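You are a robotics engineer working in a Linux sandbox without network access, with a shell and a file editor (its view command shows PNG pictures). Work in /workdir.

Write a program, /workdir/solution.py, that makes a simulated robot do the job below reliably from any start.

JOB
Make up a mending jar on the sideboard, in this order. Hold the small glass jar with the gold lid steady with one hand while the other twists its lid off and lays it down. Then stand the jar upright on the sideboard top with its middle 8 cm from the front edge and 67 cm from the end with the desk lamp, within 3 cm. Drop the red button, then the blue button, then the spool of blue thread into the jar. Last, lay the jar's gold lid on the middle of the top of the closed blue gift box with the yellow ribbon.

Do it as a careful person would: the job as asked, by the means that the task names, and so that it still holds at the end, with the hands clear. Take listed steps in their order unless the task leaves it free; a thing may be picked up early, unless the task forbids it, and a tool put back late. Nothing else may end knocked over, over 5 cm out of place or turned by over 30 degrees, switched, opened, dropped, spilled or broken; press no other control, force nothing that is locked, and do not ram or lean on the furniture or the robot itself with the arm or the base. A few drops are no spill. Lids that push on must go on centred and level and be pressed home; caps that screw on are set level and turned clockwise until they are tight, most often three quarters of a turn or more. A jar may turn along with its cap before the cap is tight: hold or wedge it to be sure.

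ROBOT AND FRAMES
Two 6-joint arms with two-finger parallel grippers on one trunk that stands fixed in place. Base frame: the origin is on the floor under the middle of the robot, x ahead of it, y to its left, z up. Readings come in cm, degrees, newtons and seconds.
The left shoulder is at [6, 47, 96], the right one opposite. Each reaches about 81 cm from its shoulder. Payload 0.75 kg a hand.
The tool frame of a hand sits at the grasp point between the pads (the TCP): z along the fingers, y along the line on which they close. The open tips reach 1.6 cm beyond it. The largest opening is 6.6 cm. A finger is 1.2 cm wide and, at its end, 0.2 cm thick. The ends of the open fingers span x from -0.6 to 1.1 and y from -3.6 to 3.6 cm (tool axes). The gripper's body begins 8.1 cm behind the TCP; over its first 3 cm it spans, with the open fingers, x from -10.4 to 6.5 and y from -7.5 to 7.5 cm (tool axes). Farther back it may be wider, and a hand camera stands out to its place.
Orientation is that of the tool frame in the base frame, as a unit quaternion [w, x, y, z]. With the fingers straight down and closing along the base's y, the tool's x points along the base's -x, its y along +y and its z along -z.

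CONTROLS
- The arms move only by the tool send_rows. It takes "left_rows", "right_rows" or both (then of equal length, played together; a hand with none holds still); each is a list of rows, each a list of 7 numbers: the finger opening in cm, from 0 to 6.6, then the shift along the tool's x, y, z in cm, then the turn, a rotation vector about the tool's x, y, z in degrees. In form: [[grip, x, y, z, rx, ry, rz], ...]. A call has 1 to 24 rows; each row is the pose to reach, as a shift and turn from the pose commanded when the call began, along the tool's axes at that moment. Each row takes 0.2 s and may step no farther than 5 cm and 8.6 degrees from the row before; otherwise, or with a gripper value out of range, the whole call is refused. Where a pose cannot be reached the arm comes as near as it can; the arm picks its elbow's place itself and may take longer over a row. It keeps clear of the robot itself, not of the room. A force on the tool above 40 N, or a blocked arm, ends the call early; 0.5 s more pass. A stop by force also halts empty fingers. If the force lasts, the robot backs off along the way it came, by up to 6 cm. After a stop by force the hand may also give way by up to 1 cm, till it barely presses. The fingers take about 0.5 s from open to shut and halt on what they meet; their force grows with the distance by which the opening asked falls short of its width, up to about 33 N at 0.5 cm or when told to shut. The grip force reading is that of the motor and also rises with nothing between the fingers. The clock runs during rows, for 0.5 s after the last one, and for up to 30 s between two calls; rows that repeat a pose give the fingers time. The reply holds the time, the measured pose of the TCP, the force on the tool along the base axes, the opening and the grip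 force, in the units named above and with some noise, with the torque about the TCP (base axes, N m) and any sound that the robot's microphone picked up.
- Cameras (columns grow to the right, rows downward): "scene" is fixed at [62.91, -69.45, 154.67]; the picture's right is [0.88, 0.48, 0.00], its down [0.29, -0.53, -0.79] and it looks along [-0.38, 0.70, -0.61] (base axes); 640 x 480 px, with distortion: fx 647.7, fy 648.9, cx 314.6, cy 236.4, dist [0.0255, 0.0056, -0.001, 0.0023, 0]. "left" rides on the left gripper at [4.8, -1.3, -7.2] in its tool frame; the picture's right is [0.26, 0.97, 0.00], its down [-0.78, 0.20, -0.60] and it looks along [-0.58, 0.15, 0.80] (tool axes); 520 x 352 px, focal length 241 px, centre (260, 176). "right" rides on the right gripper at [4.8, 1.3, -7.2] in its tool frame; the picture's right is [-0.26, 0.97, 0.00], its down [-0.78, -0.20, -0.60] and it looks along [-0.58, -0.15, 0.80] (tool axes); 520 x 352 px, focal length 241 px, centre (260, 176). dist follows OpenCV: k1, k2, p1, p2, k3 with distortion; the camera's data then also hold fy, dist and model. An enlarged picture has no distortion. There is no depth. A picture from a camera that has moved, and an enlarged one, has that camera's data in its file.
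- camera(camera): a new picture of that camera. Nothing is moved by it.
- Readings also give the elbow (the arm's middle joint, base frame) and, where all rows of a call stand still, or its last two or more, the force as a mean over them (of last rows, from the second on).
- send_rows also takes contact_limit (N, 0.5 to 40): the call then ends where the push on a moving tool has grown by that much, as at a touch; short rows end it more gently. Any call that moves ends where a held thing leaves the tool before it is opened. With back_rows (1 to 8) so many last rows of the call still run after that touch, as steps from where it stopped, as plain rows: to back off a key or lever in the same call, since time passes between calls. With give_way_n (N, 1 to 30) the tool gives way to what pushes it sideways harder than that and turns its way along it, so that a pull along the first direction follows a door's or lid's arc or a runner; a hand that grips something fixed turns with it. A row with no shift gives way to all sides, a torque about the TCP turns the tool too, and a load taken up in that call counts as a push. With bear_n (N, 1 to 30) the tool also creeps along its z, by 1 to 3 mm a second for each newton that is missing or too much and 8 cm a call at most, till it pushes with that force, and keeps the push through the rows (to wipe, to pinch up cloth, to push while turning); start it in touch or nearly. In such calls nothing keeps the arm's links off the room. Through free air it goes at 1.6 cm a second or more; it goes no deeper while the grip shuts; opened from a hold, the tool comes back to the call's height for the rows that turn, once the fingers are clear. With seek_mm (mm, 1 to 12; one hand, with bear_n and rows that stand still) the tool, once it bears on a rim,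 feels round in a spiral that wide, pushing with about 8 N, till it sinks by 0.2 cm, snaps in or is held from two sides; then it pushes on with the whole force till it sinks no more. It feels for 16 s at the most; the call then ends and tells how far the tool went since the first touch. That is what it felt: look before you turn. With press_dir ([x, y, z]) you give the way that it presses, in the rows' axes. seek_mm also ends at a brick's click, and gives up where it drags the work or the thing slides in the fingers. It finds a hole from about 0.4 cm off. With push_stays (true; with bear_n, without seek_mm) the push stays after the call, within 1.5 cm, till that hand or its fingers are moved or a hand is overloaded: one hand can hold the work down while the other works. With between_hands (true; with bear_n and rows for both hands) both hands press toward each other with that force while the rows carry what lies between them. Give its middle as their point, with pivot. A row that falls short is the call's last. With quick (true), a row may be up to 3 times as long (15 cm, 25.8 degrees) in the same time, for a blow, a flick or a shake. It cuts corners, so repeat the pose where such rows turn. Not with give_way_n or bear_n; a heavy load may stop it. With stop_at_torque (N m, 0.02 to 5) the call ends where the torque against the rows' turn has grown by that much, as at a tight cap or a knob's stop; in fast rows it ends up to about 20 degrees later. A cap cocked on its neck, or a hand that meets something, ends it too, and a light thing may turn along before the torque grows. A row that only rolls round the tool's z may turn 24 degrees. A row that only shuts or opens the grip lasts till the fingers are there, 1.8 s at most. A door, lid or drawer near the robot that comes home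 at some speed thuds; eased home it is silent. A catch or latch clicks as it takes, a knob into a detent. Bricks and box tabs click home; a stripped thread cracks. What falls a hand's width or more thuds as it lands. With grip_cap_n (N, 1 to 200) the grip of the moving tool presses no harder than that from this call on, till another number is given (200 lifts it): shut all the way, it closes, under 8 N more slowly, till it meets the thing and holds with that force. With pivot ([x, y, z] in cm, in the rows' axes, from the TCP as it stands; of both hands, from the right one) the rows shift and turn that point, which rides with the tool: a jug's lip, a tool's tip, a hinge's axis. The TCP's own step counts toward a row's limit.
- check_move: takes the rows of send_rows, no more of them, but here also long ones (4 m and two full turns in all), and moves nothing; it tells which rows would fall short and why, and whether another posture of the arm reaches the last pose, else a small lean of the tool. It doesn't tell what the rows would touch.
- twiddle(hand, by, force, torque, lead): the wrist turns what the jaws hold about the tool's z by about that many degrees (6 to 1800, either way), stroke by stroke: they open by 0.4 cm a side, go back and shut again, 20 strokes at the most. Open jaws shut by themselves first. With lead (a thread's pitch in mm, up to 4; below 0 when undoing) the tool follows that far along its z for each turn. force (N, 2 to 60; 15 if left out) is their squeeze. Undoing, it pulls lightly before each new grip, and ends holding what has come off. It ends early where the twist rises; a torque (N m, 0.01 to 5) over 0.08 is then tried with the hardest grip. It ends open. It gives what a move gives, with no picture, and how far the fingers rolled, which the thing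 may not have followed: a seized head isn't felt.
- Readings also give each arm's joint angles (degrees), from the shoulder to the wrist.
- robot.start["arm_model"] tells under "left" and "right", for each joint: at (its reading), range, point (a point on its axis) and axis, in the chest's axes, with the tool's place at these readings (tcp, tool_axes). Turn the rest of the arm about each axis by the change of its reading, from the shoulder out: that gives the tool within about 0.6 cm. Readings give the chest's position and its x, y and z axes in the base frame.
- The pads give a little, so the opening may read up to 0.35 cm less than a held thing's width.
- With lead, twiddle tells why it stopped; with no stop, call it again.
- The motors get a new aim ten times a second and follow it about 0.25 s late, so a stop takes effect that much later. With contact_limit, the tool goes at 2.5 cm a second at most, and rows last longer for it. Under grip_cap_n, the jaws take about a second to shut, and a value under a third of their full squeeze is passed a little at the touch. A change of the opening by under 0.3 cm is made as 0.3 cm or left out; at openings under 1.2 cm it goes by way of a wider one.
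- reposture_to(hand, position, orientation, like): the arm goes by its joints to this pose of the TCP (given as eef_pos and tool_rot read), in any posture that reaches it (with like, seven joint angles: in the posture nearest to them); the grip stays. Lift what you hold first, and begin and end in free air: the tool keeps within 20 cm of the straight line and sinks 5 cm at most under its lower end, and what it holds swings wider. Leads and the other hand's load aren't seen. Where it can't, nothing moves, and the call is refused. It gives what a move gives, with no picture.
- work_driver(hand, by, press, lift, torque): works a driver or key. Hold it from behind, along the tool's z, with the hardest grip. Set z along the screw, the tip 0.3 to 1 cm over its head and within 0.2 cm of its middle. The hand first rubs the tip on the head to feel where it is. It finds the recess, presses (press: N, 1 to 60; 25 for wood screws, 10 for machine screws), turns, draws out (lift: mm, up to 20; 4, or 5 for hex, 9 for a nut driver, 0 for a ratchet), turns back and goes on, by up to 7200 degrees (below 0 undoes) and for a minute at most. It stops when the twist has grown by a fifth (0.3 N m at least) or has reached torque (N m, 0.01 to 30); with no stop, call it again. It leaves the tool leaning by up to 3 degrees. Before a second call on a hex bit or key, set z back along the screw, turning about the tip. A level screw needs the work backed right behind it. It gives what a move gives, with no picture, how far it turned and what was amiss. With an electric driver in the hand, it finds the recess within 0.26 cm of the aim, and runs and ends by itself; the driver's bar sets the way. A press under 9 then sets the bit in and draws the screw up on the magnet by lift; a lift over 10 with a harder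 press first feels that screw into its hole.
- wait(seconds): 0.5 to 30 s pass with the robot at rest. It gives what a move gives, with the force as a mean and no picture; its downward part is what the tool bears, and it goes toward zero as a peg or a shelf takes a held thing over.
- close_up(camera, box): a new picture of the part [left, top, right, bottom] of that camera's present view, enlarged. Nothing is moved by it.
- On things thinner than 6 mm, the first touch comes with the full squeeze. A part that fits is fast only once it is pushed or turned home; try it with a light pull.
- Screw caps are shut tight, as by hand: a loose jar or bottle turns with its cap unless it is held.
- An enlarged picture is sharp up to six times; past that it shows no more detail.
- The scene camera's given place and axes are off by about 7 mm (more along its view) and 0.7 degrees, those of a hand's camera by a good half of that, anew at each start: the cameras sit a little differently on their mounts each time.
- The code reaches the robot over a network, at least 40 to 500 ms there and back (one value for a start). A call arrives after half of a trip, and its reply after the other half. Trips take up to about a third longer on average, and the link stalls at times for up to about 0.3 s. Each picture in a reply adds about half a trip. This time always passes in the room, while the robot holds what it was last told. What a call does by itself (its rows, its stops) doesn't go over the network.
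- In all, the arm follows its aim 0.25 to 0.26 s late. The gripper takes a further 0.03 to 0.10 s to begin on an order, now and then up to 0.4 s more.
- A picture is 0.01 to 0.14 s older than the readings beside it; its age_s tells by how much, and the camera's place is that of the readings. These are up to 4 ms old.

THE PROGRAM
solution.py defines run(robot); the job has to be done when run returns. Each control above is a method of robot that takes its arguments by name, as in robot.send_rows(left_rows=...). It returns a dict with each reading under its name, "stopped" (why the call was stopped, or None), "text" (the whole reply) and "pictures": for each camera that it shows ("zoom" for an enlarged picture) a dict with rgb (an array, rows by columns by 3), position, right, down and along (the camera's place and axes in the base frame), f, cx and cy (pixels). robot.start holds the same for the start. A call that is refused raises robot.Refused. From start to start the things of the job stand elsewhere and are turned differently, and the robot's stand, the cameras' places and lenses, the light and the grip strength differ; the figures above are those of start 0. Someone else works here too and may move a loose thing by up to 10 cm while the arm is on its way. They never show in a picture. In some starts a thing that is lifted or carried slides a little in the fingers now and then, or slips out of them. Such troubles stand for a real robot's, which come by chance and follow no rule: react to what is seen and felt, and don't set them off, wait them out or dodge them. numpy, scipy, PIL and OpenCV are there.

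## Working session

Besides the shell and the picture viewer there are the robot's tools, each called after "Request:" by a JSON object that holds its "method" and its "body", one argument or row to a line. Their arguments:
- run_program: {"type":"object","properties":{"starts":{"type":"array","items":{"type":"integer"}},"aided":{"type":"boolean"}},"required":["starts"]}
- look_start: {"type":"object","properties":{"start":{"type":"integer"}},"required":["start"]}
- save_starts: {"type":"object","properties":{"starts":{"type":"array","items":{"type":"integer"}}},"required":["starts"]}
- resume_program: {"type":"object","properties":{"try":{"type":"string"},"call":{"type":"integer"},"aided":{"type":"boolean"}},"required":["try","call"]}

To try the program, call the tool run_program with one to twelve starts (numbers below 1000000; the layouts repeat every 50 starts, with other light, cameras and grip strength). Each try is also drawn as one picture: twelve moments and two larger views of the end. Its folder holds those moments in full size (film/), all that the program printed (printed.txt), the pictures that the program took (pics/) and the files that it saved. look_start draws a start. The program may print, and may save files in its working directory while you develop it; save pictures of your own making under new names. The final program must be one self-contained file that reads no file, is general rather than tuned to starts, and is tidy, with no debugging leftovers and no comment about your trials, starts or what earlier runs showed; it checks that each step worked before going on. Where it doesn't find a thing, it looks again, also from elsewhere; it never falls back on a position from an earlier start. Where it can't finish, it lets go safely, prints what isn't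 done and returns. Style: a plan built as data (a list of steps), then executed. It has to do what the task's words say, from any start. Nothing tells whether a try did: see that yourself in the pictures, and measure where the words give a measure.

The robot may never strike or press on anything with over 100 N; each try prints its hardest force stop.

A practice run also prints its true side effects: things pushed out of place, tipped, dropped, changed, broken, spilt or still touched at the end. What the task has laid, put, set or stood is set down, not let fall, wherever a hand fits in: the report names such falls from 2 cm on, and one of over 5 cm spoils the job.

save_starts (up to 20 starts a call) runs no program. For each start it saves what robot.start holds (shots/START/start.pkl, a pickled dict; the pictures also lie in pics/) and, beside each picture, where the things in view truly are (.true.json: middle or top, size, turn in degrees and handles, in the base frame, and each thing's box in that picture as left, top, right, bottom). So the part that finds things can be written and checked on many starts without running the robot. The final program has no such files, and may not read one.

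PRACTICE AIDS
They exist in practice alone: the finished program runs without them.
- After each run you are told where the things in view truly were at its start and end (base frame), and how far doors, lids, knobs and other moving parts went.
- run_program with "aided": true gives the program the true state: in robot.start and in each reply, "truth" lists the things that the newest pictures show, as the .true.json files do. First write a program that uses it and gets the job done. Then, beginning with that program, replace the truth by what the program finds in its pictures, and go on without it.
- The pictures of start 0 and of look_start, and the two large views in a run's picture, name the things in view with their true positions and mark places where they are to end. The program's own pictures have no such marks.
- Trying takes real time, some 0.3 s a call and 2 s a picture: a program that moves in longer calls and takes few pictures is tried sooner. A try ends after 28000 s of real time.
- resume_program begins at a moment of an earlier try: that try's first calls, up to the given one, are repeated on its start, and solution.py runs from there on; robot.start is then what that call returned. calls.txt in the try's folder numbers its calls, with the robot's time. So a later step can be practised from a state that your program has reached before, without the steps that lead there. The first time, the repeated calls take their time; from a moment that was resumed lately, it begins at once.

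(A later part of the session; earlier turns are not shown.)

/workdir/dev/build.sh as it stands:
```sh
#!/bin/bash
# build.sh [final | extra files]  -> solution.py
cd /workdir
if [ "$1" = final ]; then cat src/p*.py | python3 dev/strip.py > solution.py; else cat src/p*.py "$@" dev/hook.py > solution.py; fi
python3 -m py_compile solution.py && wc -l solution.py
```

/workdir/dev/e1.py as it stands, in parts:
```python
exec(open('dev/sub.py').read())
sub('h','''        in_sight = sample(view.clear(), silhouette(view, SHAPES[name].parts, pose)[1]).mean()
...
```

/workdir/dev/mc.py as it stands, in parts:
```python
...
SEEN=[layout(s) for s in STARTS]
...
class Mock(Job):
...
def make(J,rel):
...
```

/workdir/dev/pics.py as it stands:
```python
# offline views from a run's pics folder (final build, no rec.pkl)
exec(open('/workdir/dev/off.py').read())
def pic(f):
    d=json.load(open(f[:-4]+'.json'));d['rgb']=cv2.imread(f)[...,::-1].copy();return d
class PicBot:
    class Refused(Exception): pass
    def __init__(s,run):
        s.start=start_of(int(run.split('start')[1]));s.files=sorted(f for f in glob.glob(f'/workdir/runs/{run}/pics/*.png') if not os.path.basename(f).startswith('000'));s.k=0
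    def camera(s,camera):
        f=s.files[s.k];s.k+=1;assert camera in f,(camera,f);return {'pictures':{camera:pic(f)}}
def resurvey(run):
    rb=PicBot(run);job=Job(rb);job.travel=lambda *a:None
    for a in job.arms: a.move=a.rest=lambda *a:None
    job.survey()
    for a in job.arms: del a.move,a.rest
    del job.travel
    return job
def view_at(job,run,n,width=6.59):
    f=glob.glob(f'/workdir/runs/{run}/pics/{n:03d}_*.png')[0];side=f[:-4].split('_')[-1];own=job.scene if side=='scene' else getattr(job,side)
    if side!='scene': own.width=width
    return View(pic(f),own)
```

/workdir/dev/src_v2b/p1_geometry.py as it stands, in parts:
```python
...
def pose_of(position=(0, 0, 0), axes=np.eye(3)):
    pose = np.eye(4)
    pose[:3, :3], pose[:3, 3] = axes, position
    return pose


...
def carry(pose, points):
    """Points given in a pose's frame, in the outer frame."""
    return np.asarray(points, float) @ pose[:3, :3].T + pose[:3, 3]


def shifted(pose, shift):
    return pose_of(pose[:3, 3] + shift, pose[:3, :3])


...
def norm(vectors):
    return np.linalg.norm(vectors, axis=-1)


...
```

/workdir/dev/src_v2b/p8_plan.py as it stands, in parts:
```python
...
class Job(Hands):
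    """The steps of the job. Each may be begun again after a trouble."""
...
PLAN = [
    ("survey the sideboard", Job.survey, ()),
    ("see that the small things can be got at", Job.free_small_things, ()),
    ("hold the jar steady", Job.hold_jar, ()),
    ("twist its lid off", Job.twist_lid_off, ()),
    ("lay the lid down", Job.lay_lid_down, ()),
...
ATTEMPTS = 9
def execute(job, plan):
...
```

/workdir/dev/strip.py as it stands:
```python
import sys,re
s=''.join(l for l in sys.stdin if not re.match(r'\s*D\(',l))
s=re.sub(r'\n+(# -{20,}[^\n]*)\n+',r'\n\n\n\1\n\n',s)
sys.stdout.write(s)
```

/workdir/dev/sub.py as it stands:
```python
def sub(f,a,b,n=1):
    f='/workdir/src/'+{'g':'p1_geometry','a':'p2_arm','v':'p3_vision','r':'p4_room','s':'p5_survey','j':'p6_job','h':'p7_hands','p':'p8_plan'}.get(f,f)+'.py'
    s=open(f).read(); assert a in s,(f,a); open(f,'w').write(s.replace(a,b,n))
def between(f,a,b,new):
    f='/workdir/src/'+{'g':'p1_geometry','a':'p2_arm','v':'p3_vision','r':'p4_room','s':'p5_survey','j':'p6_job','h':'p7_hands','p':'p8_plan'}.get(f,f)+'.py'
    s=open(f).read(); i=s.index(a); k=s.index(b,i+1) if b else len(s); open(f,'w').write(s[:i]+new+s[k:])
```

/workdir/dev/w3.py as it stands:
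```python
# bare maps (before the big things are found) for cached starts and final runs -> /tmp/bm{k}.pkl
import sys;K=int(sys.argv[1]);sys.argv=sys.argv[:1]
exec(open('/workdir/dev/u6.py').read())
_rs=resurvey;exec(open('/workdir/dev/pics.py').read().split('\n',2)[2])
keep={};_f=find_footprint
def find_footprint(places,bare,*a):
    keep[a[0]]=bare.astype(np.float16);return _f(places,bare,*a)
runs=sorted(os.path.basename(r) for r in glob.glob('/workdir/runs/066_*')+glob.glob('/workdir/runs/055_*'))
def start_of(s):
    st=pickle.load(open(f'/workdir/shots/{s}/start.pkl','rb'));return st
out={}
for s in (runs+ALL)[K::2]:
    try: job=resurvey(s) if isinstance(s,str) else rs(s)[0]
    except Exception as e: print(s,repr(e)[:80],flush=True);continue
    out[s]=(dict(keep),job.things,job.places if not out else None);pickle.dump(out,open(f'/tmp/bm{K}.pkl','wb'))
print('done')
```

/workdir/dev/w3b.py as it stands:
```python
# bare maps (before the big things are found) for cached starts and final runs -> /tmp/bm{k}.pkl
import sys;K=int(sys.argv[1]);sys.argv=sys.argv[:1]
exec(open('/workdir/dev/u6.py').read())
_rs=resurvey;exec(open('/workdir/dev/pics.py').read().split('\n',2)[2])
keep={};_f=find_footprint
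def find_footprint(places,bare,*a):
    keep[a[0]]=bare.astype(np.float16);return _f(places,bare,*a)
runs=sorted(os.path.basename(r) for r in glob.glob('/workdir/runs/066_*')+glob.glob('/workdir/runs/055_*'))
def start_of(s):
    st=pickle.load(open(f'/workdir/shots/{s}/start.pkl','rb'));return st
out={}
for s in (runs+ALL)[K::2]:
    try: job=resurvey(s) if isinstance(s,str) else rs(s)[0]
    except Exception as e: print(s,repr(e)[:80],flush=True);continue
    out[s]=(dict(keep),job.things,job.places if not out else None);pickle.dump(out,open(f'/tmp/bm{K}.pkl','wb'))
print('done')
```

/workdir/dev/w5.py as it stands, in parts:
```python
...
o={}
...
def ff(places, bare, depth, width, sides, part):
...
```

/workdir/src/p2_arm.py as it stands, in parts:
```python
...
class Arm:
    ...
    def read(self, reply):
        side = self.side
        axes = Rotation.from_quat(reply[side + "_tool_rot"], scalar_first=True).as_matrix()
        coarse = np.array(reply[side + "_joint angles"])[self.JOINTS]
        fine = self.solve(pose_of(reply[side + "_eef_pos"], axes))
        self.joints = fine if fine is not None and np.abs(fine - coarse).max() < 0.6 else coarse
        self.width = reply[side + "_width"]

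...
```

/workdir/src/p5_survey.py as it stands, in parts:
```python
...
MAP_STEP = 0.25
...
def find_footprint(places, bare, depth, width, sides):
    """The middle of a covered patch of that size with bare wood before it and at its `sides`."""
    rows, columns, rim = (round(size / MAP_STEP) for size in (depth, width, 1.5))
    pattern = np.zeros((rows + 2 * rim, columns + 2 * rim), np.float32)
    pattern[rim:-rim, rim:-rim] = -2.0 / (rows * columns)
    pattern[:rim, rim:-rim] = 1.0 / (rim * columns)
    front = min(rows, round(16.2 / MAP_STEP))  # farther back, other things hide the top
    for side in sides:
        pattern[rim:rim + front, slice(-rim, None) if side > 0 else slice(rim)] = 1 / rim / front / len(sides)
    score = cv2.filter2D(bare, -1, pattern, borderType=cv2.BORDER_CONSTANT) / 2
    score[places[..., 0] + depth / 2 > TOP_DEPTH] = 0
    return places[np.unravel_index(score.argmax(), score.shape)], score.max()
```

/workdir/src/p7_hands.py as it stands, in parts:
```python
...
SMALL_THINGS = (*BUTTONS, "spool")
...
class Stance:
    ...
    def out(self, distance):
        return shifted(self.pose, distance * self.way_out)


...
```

```bash
cd /workdir; python3 dev/w5.py | cut -c1-330; python3 - <<'E'
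import glob,re,numpy as np
for f in sorted(glob.glob('/workdir/runs/*/dbg.txt')):
    L=open(f).read().split('\n')
    for i,l in enumerate(L):
        if l.startswith('  level') and i+2<len(L):
            a=re.findall(r'\[([^\[\]]*)\]',l);b=re.findall(r'\[([^\[\]]*)\]',L[i+1])
            try: sa=sum(map(float,a[2].split()));sb=sum(map(float,b[2].split()))
            except Exception: continue
            if sb>sa+0.3: print(f.split('/')[3],l[:130],'\n          ',L[i+1][:130],'\n          ',L[i+2][-110:])
E
```

```text
33 40 median [-3.2  -0.09  0.61] sd [0.46 1.88 0.08] minscore 0.47 [('066_start709', [-3.2, 8.7, 0.5]), ('066_start705', [-2.6, 5.0, 0.5]), ('055_start46', [-2.4, 4.7, 0.6]), (101, [-3.4, 3.0, 0.6]), (107, [-3.3, 2.6, 0.6])] 
   x [(14, [-3.8, -0.4, 0.7]), ('066_start714', [-3.8, -0.1, 0.6]), ('066_start727', [-3.7, -0.4, 0.6]), (103, [-3.6, 2.4, 0.7]), ('066_start722', [-3.5, -0.2, 0.5])]
16 40 median [-3.2  -0.27  0.66] sd [0.67 0.38 0.06] minscore 0.56 [('066_start714', [-3.3, 1.6, 0.6]), ('066_start741', [-3.2, -0.7, 0.7]), (62, [-3.4, -0.7, 0.7]), ('055_start47', [-3.3, -0.6, 0.6]), ('066_start705', [-2.6, -0.5, 0.6])] 
   x [(14, [-3.8, -0.4, 0.7]), (103, [-3.7, -0.3, 0.7]), ('066_start722', [-3.5, -0.5, 0.6]), (61, [-3.5, -0.1, 0.7]), ('066_start727', [-3.4, -0.2, 0.7])]
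12 40 median [-3.15 -0.29  0.66] sd [0.68 0.26 0.06] minscore 0.56 [('066_start741', [-3.2, -0.7, 0.7]), ('066_start731', [-3.2, -0.7, 0.6]), ('066_start722', [-3.5, -0.7, 0.6]), (62, [-3.4, -0.7, 0.7]), (14, [-3.8, -0.6, 0.7])] 
   x [(14, [-3.8, -0.6, 0.7]), ('066_start714', [-3.8, -0.4, 0.6]), (103, [-3.7, -0.3, 0.7]), ('066_start722', [-3.5, -0.7, 0.6]), ('066_start727', [-3.4, -0.2, 0.7])]
052_start114   level closed jar [41.31  5.57 82.8 ] [-0.01  1.    0.  ] [0.26 0.38 0.   0.  ] 
             leaning closed jar [40.97  6.45 86.09] [ 0.01  0.98 -0.19] [0.67 0.79 0.   0.06] 
              light 2.25
058_start191   level red button [56.22  4.16 80.  ] [0. 0. 1.] [0.19 0.   0.   0.64] 
             leaning red button [55.66  4.2  80.53] [ 0.41 -0.1   0.91] [0.06 0.14 0.   1.  ] 
           5.66  4.2  80.53] [ 0.41 -0.1   0.91] [0.06 0.14 0.   1.  ] [([55.6, 4.2], 79.8, 90), ([35.7, -5.4], 80.0, 0)]
058_start191   level red button [56.27  4.11 80.  ] [0. 0. 1.] [0.12 0.06 0.   0.6 ] 
             leaning red button [55.98  4.17 80.03] [ 0.39 -0.07  0.92] [0.19 0.07 0.   1.  ] 
           5.98  4.17 80.03] [ 0.39 -0.07  0.92] [0.19 0.07 0.   1.  ] [([55.6, 4.2], 79.8, 90), ([35.7, -5.4], 80.0, 0)]
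058_start91   level red button [59.48  3.47 80.  ] [0. 0. 1.] [0.24 0.   0.   0.31 0.21 0.2  0.12] 
             leaning red button [59.4   3.54 80.11] [ 0.19 -0.3   0.93] [0.28 0.   0.   0.71 0.36 0.27 0.27] 
           1] [ 0.19 -0.3   0.93] [0.28 0.   0.   0.71 0.36 0.27 0.27] [([58.8, 3.4], 80.0, 90), ([35.7, -5.4], 80.0, 0)]
058_start91   level red button [58.14  5.5  80.  ] [0. 0. 1.] [0.24 0.   0.17 0.  ] 
             leaning red button [59.09  4.32 80.49] [-0.95  0.25  0.18] [1.   0.   0.58 0.  ] 
           9.09  4.32 80.49] [-0.95  0.25  0.18] [1.   0.   0.58 0.  ] [([58.9, 3.5], 79.8, 90), ([35.7, -5.4], 80.0, 0)]
```

```bash
cd /workdir; cat >> dev/w5.py <<'E'
for part in (16.2,12):
    E=[]
    for s,(keep,things,_) in o.items():
        p,sc=ff(places,keep[16.2].astype(np.float32),16.2,24.2,(-1,1),part)
        rel=carry(things['corner'],p)-things['cash box'][:3,3]
        E.append((rel[0],rel[1],sc))
    E=np.array(E);S=list(o);k=np.argsort(-np.abs(E[:,1]))[:5];kx=np.argsort(-np.abs(E[:,0]))[:3]
    print('cash',part,len(E),'median',np.median(E,0),'sd',E.std(0),'minscore',E[:,2].min().round(2),[(S[i],E[i].round(1).tolist()) for i in k],'\n   x',[(S[i],E[i].round(1).tolist()) for i in kx])
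E=np.array([(t['cash box']-t['gift box'])[:2,3] for _,t,_ in o.values()]);print(E.mean(0),E.std(0),np.abs(E-E.mean(0)).max(0))
E=np.array([(t['corner']-t['gift box'])[:2,3] for _,t,_ in o.values()]);print(E.mean(0),E.std(0),np.abs(E-E.mean(0)).max(0))
E
python3 dev/w5.py | cut -c1-330 | tail -8
```

```text
12 43 median [-3.03 -0.28  0.66] sd [0.69 0.25 0.06] minscore 0.56 [('066_start741', [-3.2, -0.7, 0.7]), ('066_start731', [-3.2, -0.7, 0.6]), ('066_start722', [-3.5, -0.7, 0.6]), (62, [-3.4, -0.7, 0.7]), (14, [-3.8, -0.6, 0.7])] 
   x [(14, [-3.8, -0.6, 0.7]), ('066_start714', [-3.8, -0.4, 0.6]), (103, [-3.7, -0.3, 0.7]), ('066_start722', [-3.5, -0.7, 0.6]), ('066_start727', [-3.4, -0.2, 0.7])]
cash 16.2 43 median [ 0.21 -0.37  0.84] sd [0.08 0.19 0.06] minscore 0.71 [('066_start714', [0.3, -0.7, 0.8]), (62, [0.1, -0.6, 0.9]), (14, [0.2, -0.6, 0.9]), (75, [0.3, -0.6, 0.8]), (105, [0.2, -0.6, 0.8])] 
   x [(66, [0.5, 0.1, 0.9]), ('066_start713', [0.4, -0.3, 0.9]), (115, [0.3, -0.2, 0.7])]
cash 12 43 median [ 0.21 -0.3   0.85] sd [0.08 0.18 0.06] minscore 0.71 [('066_start714', [0.3, -0.7, 0.8]), (62, [0.1, -0.6, 0.9]), (14, [0.2, -0.6, 0.9]), (105, [0.2, -0.6, 0.9]), (67, [0.2, -0.5, 0.8])] 
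   x [(66, [0.5, 0.1, 0.9]), ('066_start713', [0.4, -0.3, 0.9]), (115, [0.3, -0.2, 0.7])]
[ 13.04 -26.  ] [0.15 0.09] [0.37 0.2 ]
[-16.02  52.62] [0.29 0.22] [0.74 0.62]
```

```bash
cd /workdir; pkill -f w3b.py; pkill -f w3.py; sleep 0.5; pkill -f w3.py; python3 - <<'E'
exec(open('dev/sub.py').read())
sub('s','''    rows, columns, rim = (round(size / MAP_STEP) for size in (depth, width, 1.5))
''','''    rows, columns, rim, front = (round(size / MAP_STEP) for size in (depth, width, 1.5, 12))
''')
sub('s','''    front = min(rows, round(16.2 / MAP_STEP))  # farther back, other things hide the top
    for side in sides:
''','''    for side in sides:  # only their front part counts; farther back, other things hide the top
''')
E
grep -h "has been moved\|not where it was" runs/*/printed.txt | sed 's/.*: //' | sort | uniq -c | sort -rn; cat dev/mv.py | head -20; grep -h "^moved\|moved " runs/0[45]*/dbg.txt runs/06*/dbg.txt 2>/dev/null| head -20; cat dev/truth.py
```

```text
     24 the red button is not where it was
     12 the red button has been moved
      6 the spool has been moved
      6 the blue button has been moved
      5 the lid is not where it was
      3 the gift box has been moved
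      2 the gift box is not where it was
      2 the closed jar is not where it was
      2 the blue button is not where it was
      1 the spool is not where it was
      1 the lid has been moved
      1 the jar is not where it was
      1 the jar has been moved
# mv.py RUN [name]: when did a thing move (truth at pictures)
import sys,pickle,numpy as np
st,log=pickle.load(open(f'/workdir/runs/{sys.argv[1]}/rec.pkl','rb'));name=sys.argv[2] if len(sys.argv)>2 else 'gift box'
steps=[(s[1],s[0]) for s in pickle.load(open(f'/workdir/runs/{sys.argv[1]}/snaps.pkl','rb'))]
last=None;lc=0;out=[]
for i,(n,kw,r) in enumerate(log):
    T=[t for t in r.get('truth') or [] if t['name']==name] if r.get('pictures') else []
    if T:
        c=(T[0]['centre'],T[0].get('turn',T[0].get('yaw')))
        if c!=last and last: out.append(f"{lc}-{i+1} [{[s for k,s in steps if k<=i][-1][:14]}] {c}")
        last=c;lc=i+1
print(sys.argv[1],'; '.join(out))
TROUBLE the spool has been moved 200
TROUBLE the spool has been moved 202
TROUBLE the red button has been moved 140
TROUBLE the blue button has been moved 211
TROUBLE the red button has been moved 158
TROUBLE the red button has been moved 139
TROUBLE the red button has been moved 132
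TROUBLE the spool has been moved 321
TROUBLE the blue button has been moved 257
TROUBLE the red button has been moved 139
TROUBLE the red button has been moved 136
TROUBLE the red button has been moved 155
TROUBLE the lid has been moved 495
TROUBLE the red button has been moved 134
TROUBLE the jar has been moved 199
TROUBLE the red button has been moved 194
TROUBLE the red button has been moved 210
import json,pickle,numpy as np
def layout(s):
    T={}
    for c in ['scene','left','right']:
        for t in json.load(open(f'/workdir/shots/{s}/pics/000_{c}.true.json'))['things']:
            T[(t['name'],tuple(t.get('centre',t.get('top'))))]=t
    J=np.array([k[1] for k in T if k[0]=='small honey jar'][0])
    B=[np.array(k[1]) for k in T if k[0]=='coat button']
    return dict(J=J,red=B[0],blue=B[1],spool=np.array([k[1] for k in T if k[0]=='thread spool'][0]))
STARTS=[s for s in range(30) if s!=18]
```

```bash
cd /workdir; cat > dev/w7.py <<'E'
import glob,re,numpy as np
for f in sorted(glob.glob('/workdir/runs/0[3-6]*/dbg.txt')):
    L=open(f).read().split('\n')
    for i,l in enumerate(L):
        if l.startswith('TROUBLE') and ('has been moved' in l or 'not where' in l):
            print(f.split('/')[3],l[8:60],'|',L[i-1][:170])
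E
python3 dev/w7.py | grep -v "start\(14\|13\|91\|191\|141\|241\|291\|264\|63\|64\|113\|114\|213\|214\|163\|164\) " | head -40 | cut -c1-230
```

```text
031_start153 the gift box has been moved 95 | MOVED gift box [51.13 15.09 80.  ] [50.75 12.7  80.  ] [([50.5, 15.4], 80.0, 0)]
031_start155 the gift box has been moved 82 | MOVED gift box [45.06  4.68 80.  ] [45.02  3.19 80.  ] [([45.0, 4.5], 80.0, 0)]
031_start157 the blue button has been moved 81 | MOVED blue button [48.1  -1.97 80.  ] [42.67 -6.03 80.  ] [([42.1, -16.7], 80.0, 0), ([48.7, -1.3], 80.0, 0)]
031_start162 the gift box has been moved 80 | MOVED gift box [44.32 10.61 80.  ] [45.04  7.81 80.  ] [([44.4, 10.9], 80.0, 0)]
040_start172 the spool has been moved 200 | spot spool [30.78 -4.92 80.  ] [4.31 4.65 0.  ] 0.85 [([30.6, -4.4], 80.0, 0)]
040_start173 the lid is not where it was 100 | spot lid [ 44.25 -18.74  80.  ] [1.97 1.23 0.  ] 0.17 [([42.4, -19.9], 87.1, 2)]
046_start216 the spool has been moved 202 | MOVED spool [43.98 -7.75 80.  ] [38.12 -4.3  80.  ] [([44.0, -8.0], 80.0, 0)]
047_start364 the red button has been moved 140 | spot red button [56.09  3.63 80.  ] [ 0.72 -5.03  0.  ] 0.94 [([55.8, 3.6], 80.0, 0)]
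048_start263 the blue button has been moved 211 | spot blue button [ 41.24 -16.97  80.  ] [ 5.39 -3.74  0.  ] 0.98 [([31.8, -6.1], 80.4, 0), ([41.5, -17.0], 80.0, 0)]
050_start463 the red button is not where it was 155 | spot red button [51.07  4.52 80.  ] [0. 0. 0.] 0.0 [([53.3, 9.9], 80.0, 0), ([36.1, -13.2], 80.0, 0)]
051_start463 the red button is not where it was 140 | spot red button [51.06  4.17 80.  ] [ 0.03 -0.16  0.  ] 0.19 [([51.2, 3.9], 80.0, 0), ([36.1, -13.2], 80.0, 0)]
051_start463 the red button is not where it was 178 | spot red button [51.13  4.24 80.  ] [ 0.11 -0.27  0.  ] 0.25 [([51.2, 3.9], 80.0, 0), ([36.1, -13.2], 80.0, 0)]
052_start513 the blue button is not where it was 267 | spot blue button [ 35.79 -13.1   80.  ] [0. 0. 0.] 0.0 [([31.8, -6.1], 80.4, 0), ([41.5, -9.1], 80.0, 0)]
052_start514 the red button has been moved 139 | spot red button [56.7   4.61 80.  ] [ 1.33 -3.97  0.  ] 1.0 [([56.3, 4.5], 80.0, 0)]
053_start32 the red button is not where it was 53 | spot red button [43.11 -1.64 80.  ] [0. 0. 0.] 0.0 [([37.6, -8.8], 80.0, 0), ([42.5, -22.5], 80.0, 0)]
053_start37 the red button has been moved 132 | spot red button [42.53 -3.38 80.  ] [-2.3   6.81  0.  ] 0.45 [([43.4, -3.4], 80.0, 0), ([39.4, -19.6], 80.0, 0)]
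053_start38 the spool has been moved 321 | spot spool [34.98 -6.02 80.  ] [ 5.51 -6.44  0.  ] 0.57 [([35.6, -5.9], 80.0, 0)]
056_start198 the red button has been moved 139 | spot red button [45.87 -8.45 80.  ] [6.35 3.44 0.  ] 0.54 [([46.3, -8.3], 80.0, 0), ([50.0, -2.1], 80.0, 0)]
056_start98 the red button has been moved 136 | spot red button [ 32.68 -16.33  80.  ] [-6.84 -4.52  0.  ] 0.8 [([32.9, -16.4], 80.0, 0), ([50.0, -2.1], 80.0, 0)]
065_start248 the red button has been moved 134 | spot red button [ 34.74 -15.41  80.  ] [-4.73 -3.58  0.  ] 0.48 [([35.1, -15.4], 80.0, 0), ([50.0, -2.1], 80.0, 0)]
065_start248 the jar has been moved 199 | spot jar [34.21 -6.   80.  ] [-1.79 -0.48  0.  ] 0.7 [([34.7, -6.1], 80.0, 0)]
065_start338 the red button is not where it was 158 | spot red button [55.76 11.68 80.  ] [0. 0. 0.] 0.0 [([55.9, 11.6], 80.0, 0), ([34.0, -4.4], 80.0, 0)]
065_start338 the red button is not where it was 206 | spot red button [55.64 11.49 80.  ] [0. 0. 0.] 0.0 [([55.9, 11.6], 80.0, 0), ([34.0, -4.4], 80.0, 0)]
065_start614 the red button has been moved 210 | spot red button [57.72 14.96 80.  ] [-0.29 -1.8   0.  ] 0.94 [([57.3, 14.8], 80.0, 0), ([31.7, -14.2], 80.0, 0)]
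```

```bash
cd /workdir; cat > dev/w8.py <<'E'
# mock: random layout, one small thing moved by 5-10 cm once the jar stands; w8.py first last
import sys;A=sys.argv[1:];sys.argv=sys.argv[:1]
exec(open('/workdir/dev/mc.py').read())
cv2.setNumThreads(1);ATTEMPTS=4
Mock.hunt=lambda s,n:(s.things.__setitem__(n,pose_of(s.astray.pop(n))))
box=lambda p,lo,hi:norm(np.maximum(np.maximum(np.array(lo)-p,p-hi),0))
for seed in range(int(A[0]),int(A[1])):
    g=np.random.default_rng(seed);L=SEEN[g.integers(len(SEEN))];J=L['J'];rel=[(L[n]-J)[:2] for n in ('red','blue','spool')];k=g.integers(3)
    for _ in range(200):
        a=g.uniform(0,6.283);p=rel[k]+g.uniform(5,10)*np.array([np.cos(a),np.sin(a)])
        if all(norm(p-rel[j])>4.5 for j in range(k+1,3)) and box(p,(-7,-7),(7,7))>2.5 and box(p,(4.8,-38),(21,-13.7))>2.9 and box(p,(1,-26),(5,-26))>1.8 and norm(p-(-8,-14))>5.2 and -14<p[0]<15 and p[1]>-45 and min(norm(p-c) for c in ((-9,-29),(-11,-33),(-9,-37),(-11,-41)))>3: break
    else: continue
    rel[k]=p;job=make(J,rel);name=SMALL_THINGS[k]
    job.things['till']=shifted(job.things['till'],(-3,0,0))
    job.things.pop('closed jar');job.things['jar']=pose_of((J[0]-8,J[1]-14,80))
    for n in SMALL_THINGS[:k]: job.things.pop(n)
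    t=time.time();out=io.StringIO()
    with contextlib.redirect_stdout(out): execute(job,[('drop',Job.drop_in_jar,(name,)),PLAN[9]])
    print(seed,'FAIL' if 'Not done' in out.getvalue() else 'ok',J[:2],name,p.round(1),*job.notes,f'H{job.left.least:.1f} {time.time()-t:.0f}s',*dict.fromkeys(l[6:] for l in out.getvalue().split('\n') if l.startswith(('drop','push'))),flush=True)
E
(FULL=1 OMP_NUM_THREADS=1 timeout 200 python3 dev/w8.py 0 100 > /tmp/a.log 2>&1 & FULL=1 OMP_NUM_THREADS=1 timeout 200 python3 dev/w8.py 100 200 > /tmp/b.log 2>&1; wait); cat /tmp/a.log /tmp/b.log | wc -l;  cat /tmp/a.log /tmp/b.log | grep -v " ok .*:[lr][1-9]\.. H" | cut -c1-200
```

```text
38
1 ok [40.  8.] blue button [  1.5 -23. ] blue:r0.6 H9.0 3s
112 ok [45.  3.] red button [ 6.1 -9.8] red :r0.1 H9.0 69s
117 ok [50. 13.] spool [  4.8 -10.8] spoo:NONE spoo:NONE spoo:r0.2 H9.0 64s no hand can get at the spool
```

```bash
cd /workdir; dev/build.sh final; awk 'length>110' solution.py; diff dev/final_v2.py solution.py; cp solution.py dev/final_v3.py; ps aux | grep "dev/w" | grep -v grep | wc -l
```

```text
2138 solution.py
431a432,436
>     def nod(self, depth):
>         """Aim the hand that much lower by the shoulder alone; it counts as sag, and so is kept."""
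>         angle = np.degrees(depth / norm(self.pose[:3, 3] - self.shoulder))
>         self.follow([self.true_joints + (0, share * angle, 0, 0, 0, 0) for share in (0.3, 0.6, 1)])
> 
434,437c439
<         start, lead, trail = self.pose, self.aim - self.joints, self.trail
<         nod = np.degrees(press / norm(start[:3, 3] - self.shoulder))  # counts as sag, and so is kept
<         shares = np.linspace(0, 1, int(norm(shift) / 0.5) + 2)[1:]
<         path = self.reachable(shifted(start, share * shift) for share in shares)
---
>         height, lead, trail = self.pose[2, 3], self.aim - self.joints, self.trail
439c441,445
<             self.follow([self.true_joints + (0, share * nod, 0, 0, 0, 0) for share in (0.3, 0.6, 1)])
---
>             self.nod(press)
>             if (sunk := height - self.pose[2, 3]) > 0.25:
>                 self.nod(min(sunk, 1))
>             start, shares = self.pose, np.linspace(0, 1, int(norm(shift) / 0.5) + 2)[1:]
>             path = self.reachable(shifted(start, share * shift) for share in shares)
1006c1012
<     rows, columns, rim = (round(size / MAP_STEP) for size in (depth, width, 1.5))
---
>     rows, columns, rim, front = (round(size / MAP_STEP) for size in (depth, width, 1.5, 12))
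1010,1011c1016,1017
<     for side in sides:
<         pattern[rim:-rim, slice(-rim, None) if side > 0 else slice(rim)] = 1.0 / (rim * rows * len(sides))
---
>     for side in sides:  # only their front part counts; farther back, other things hide the top
>         pattern[rim:rim + front, slice(-rim, None) if side > 0 else slice(rim)] = 1 / rim / front / len(sides)
1278c1284
<         swing = 10 * (name == "gift box" or not upright(pose))
---
>         swing = 10 if name == "gift box" else 10 * (1 - pose[2, 2]) * (not upright(pose))
1391c1397,1399
<         if sum(leaning[0]) > sum(supports) + 0.3:
---
>         skin = solids_of(name, leaning[1])[0].skin(1.0)
>         propped = min(solid.distance(skin).min() for solid in solids) < 0.6
>         if propped and sum(leaning[0]) > sum(supports) + 0.3:
1491c1499
<     return 8 * max(abs(pose[2, 0] - 0.06) - 0.38, 0)
---
>     return 8 * max(abs(pose[2, 0]) - 0.33, 0)
1685a1694,1695
>             if self.slack == MOST_SLACK and name in self.things:
>                 self.lose(name, self.things[name][:3, 3])  # so that it is looked at anew
0
```

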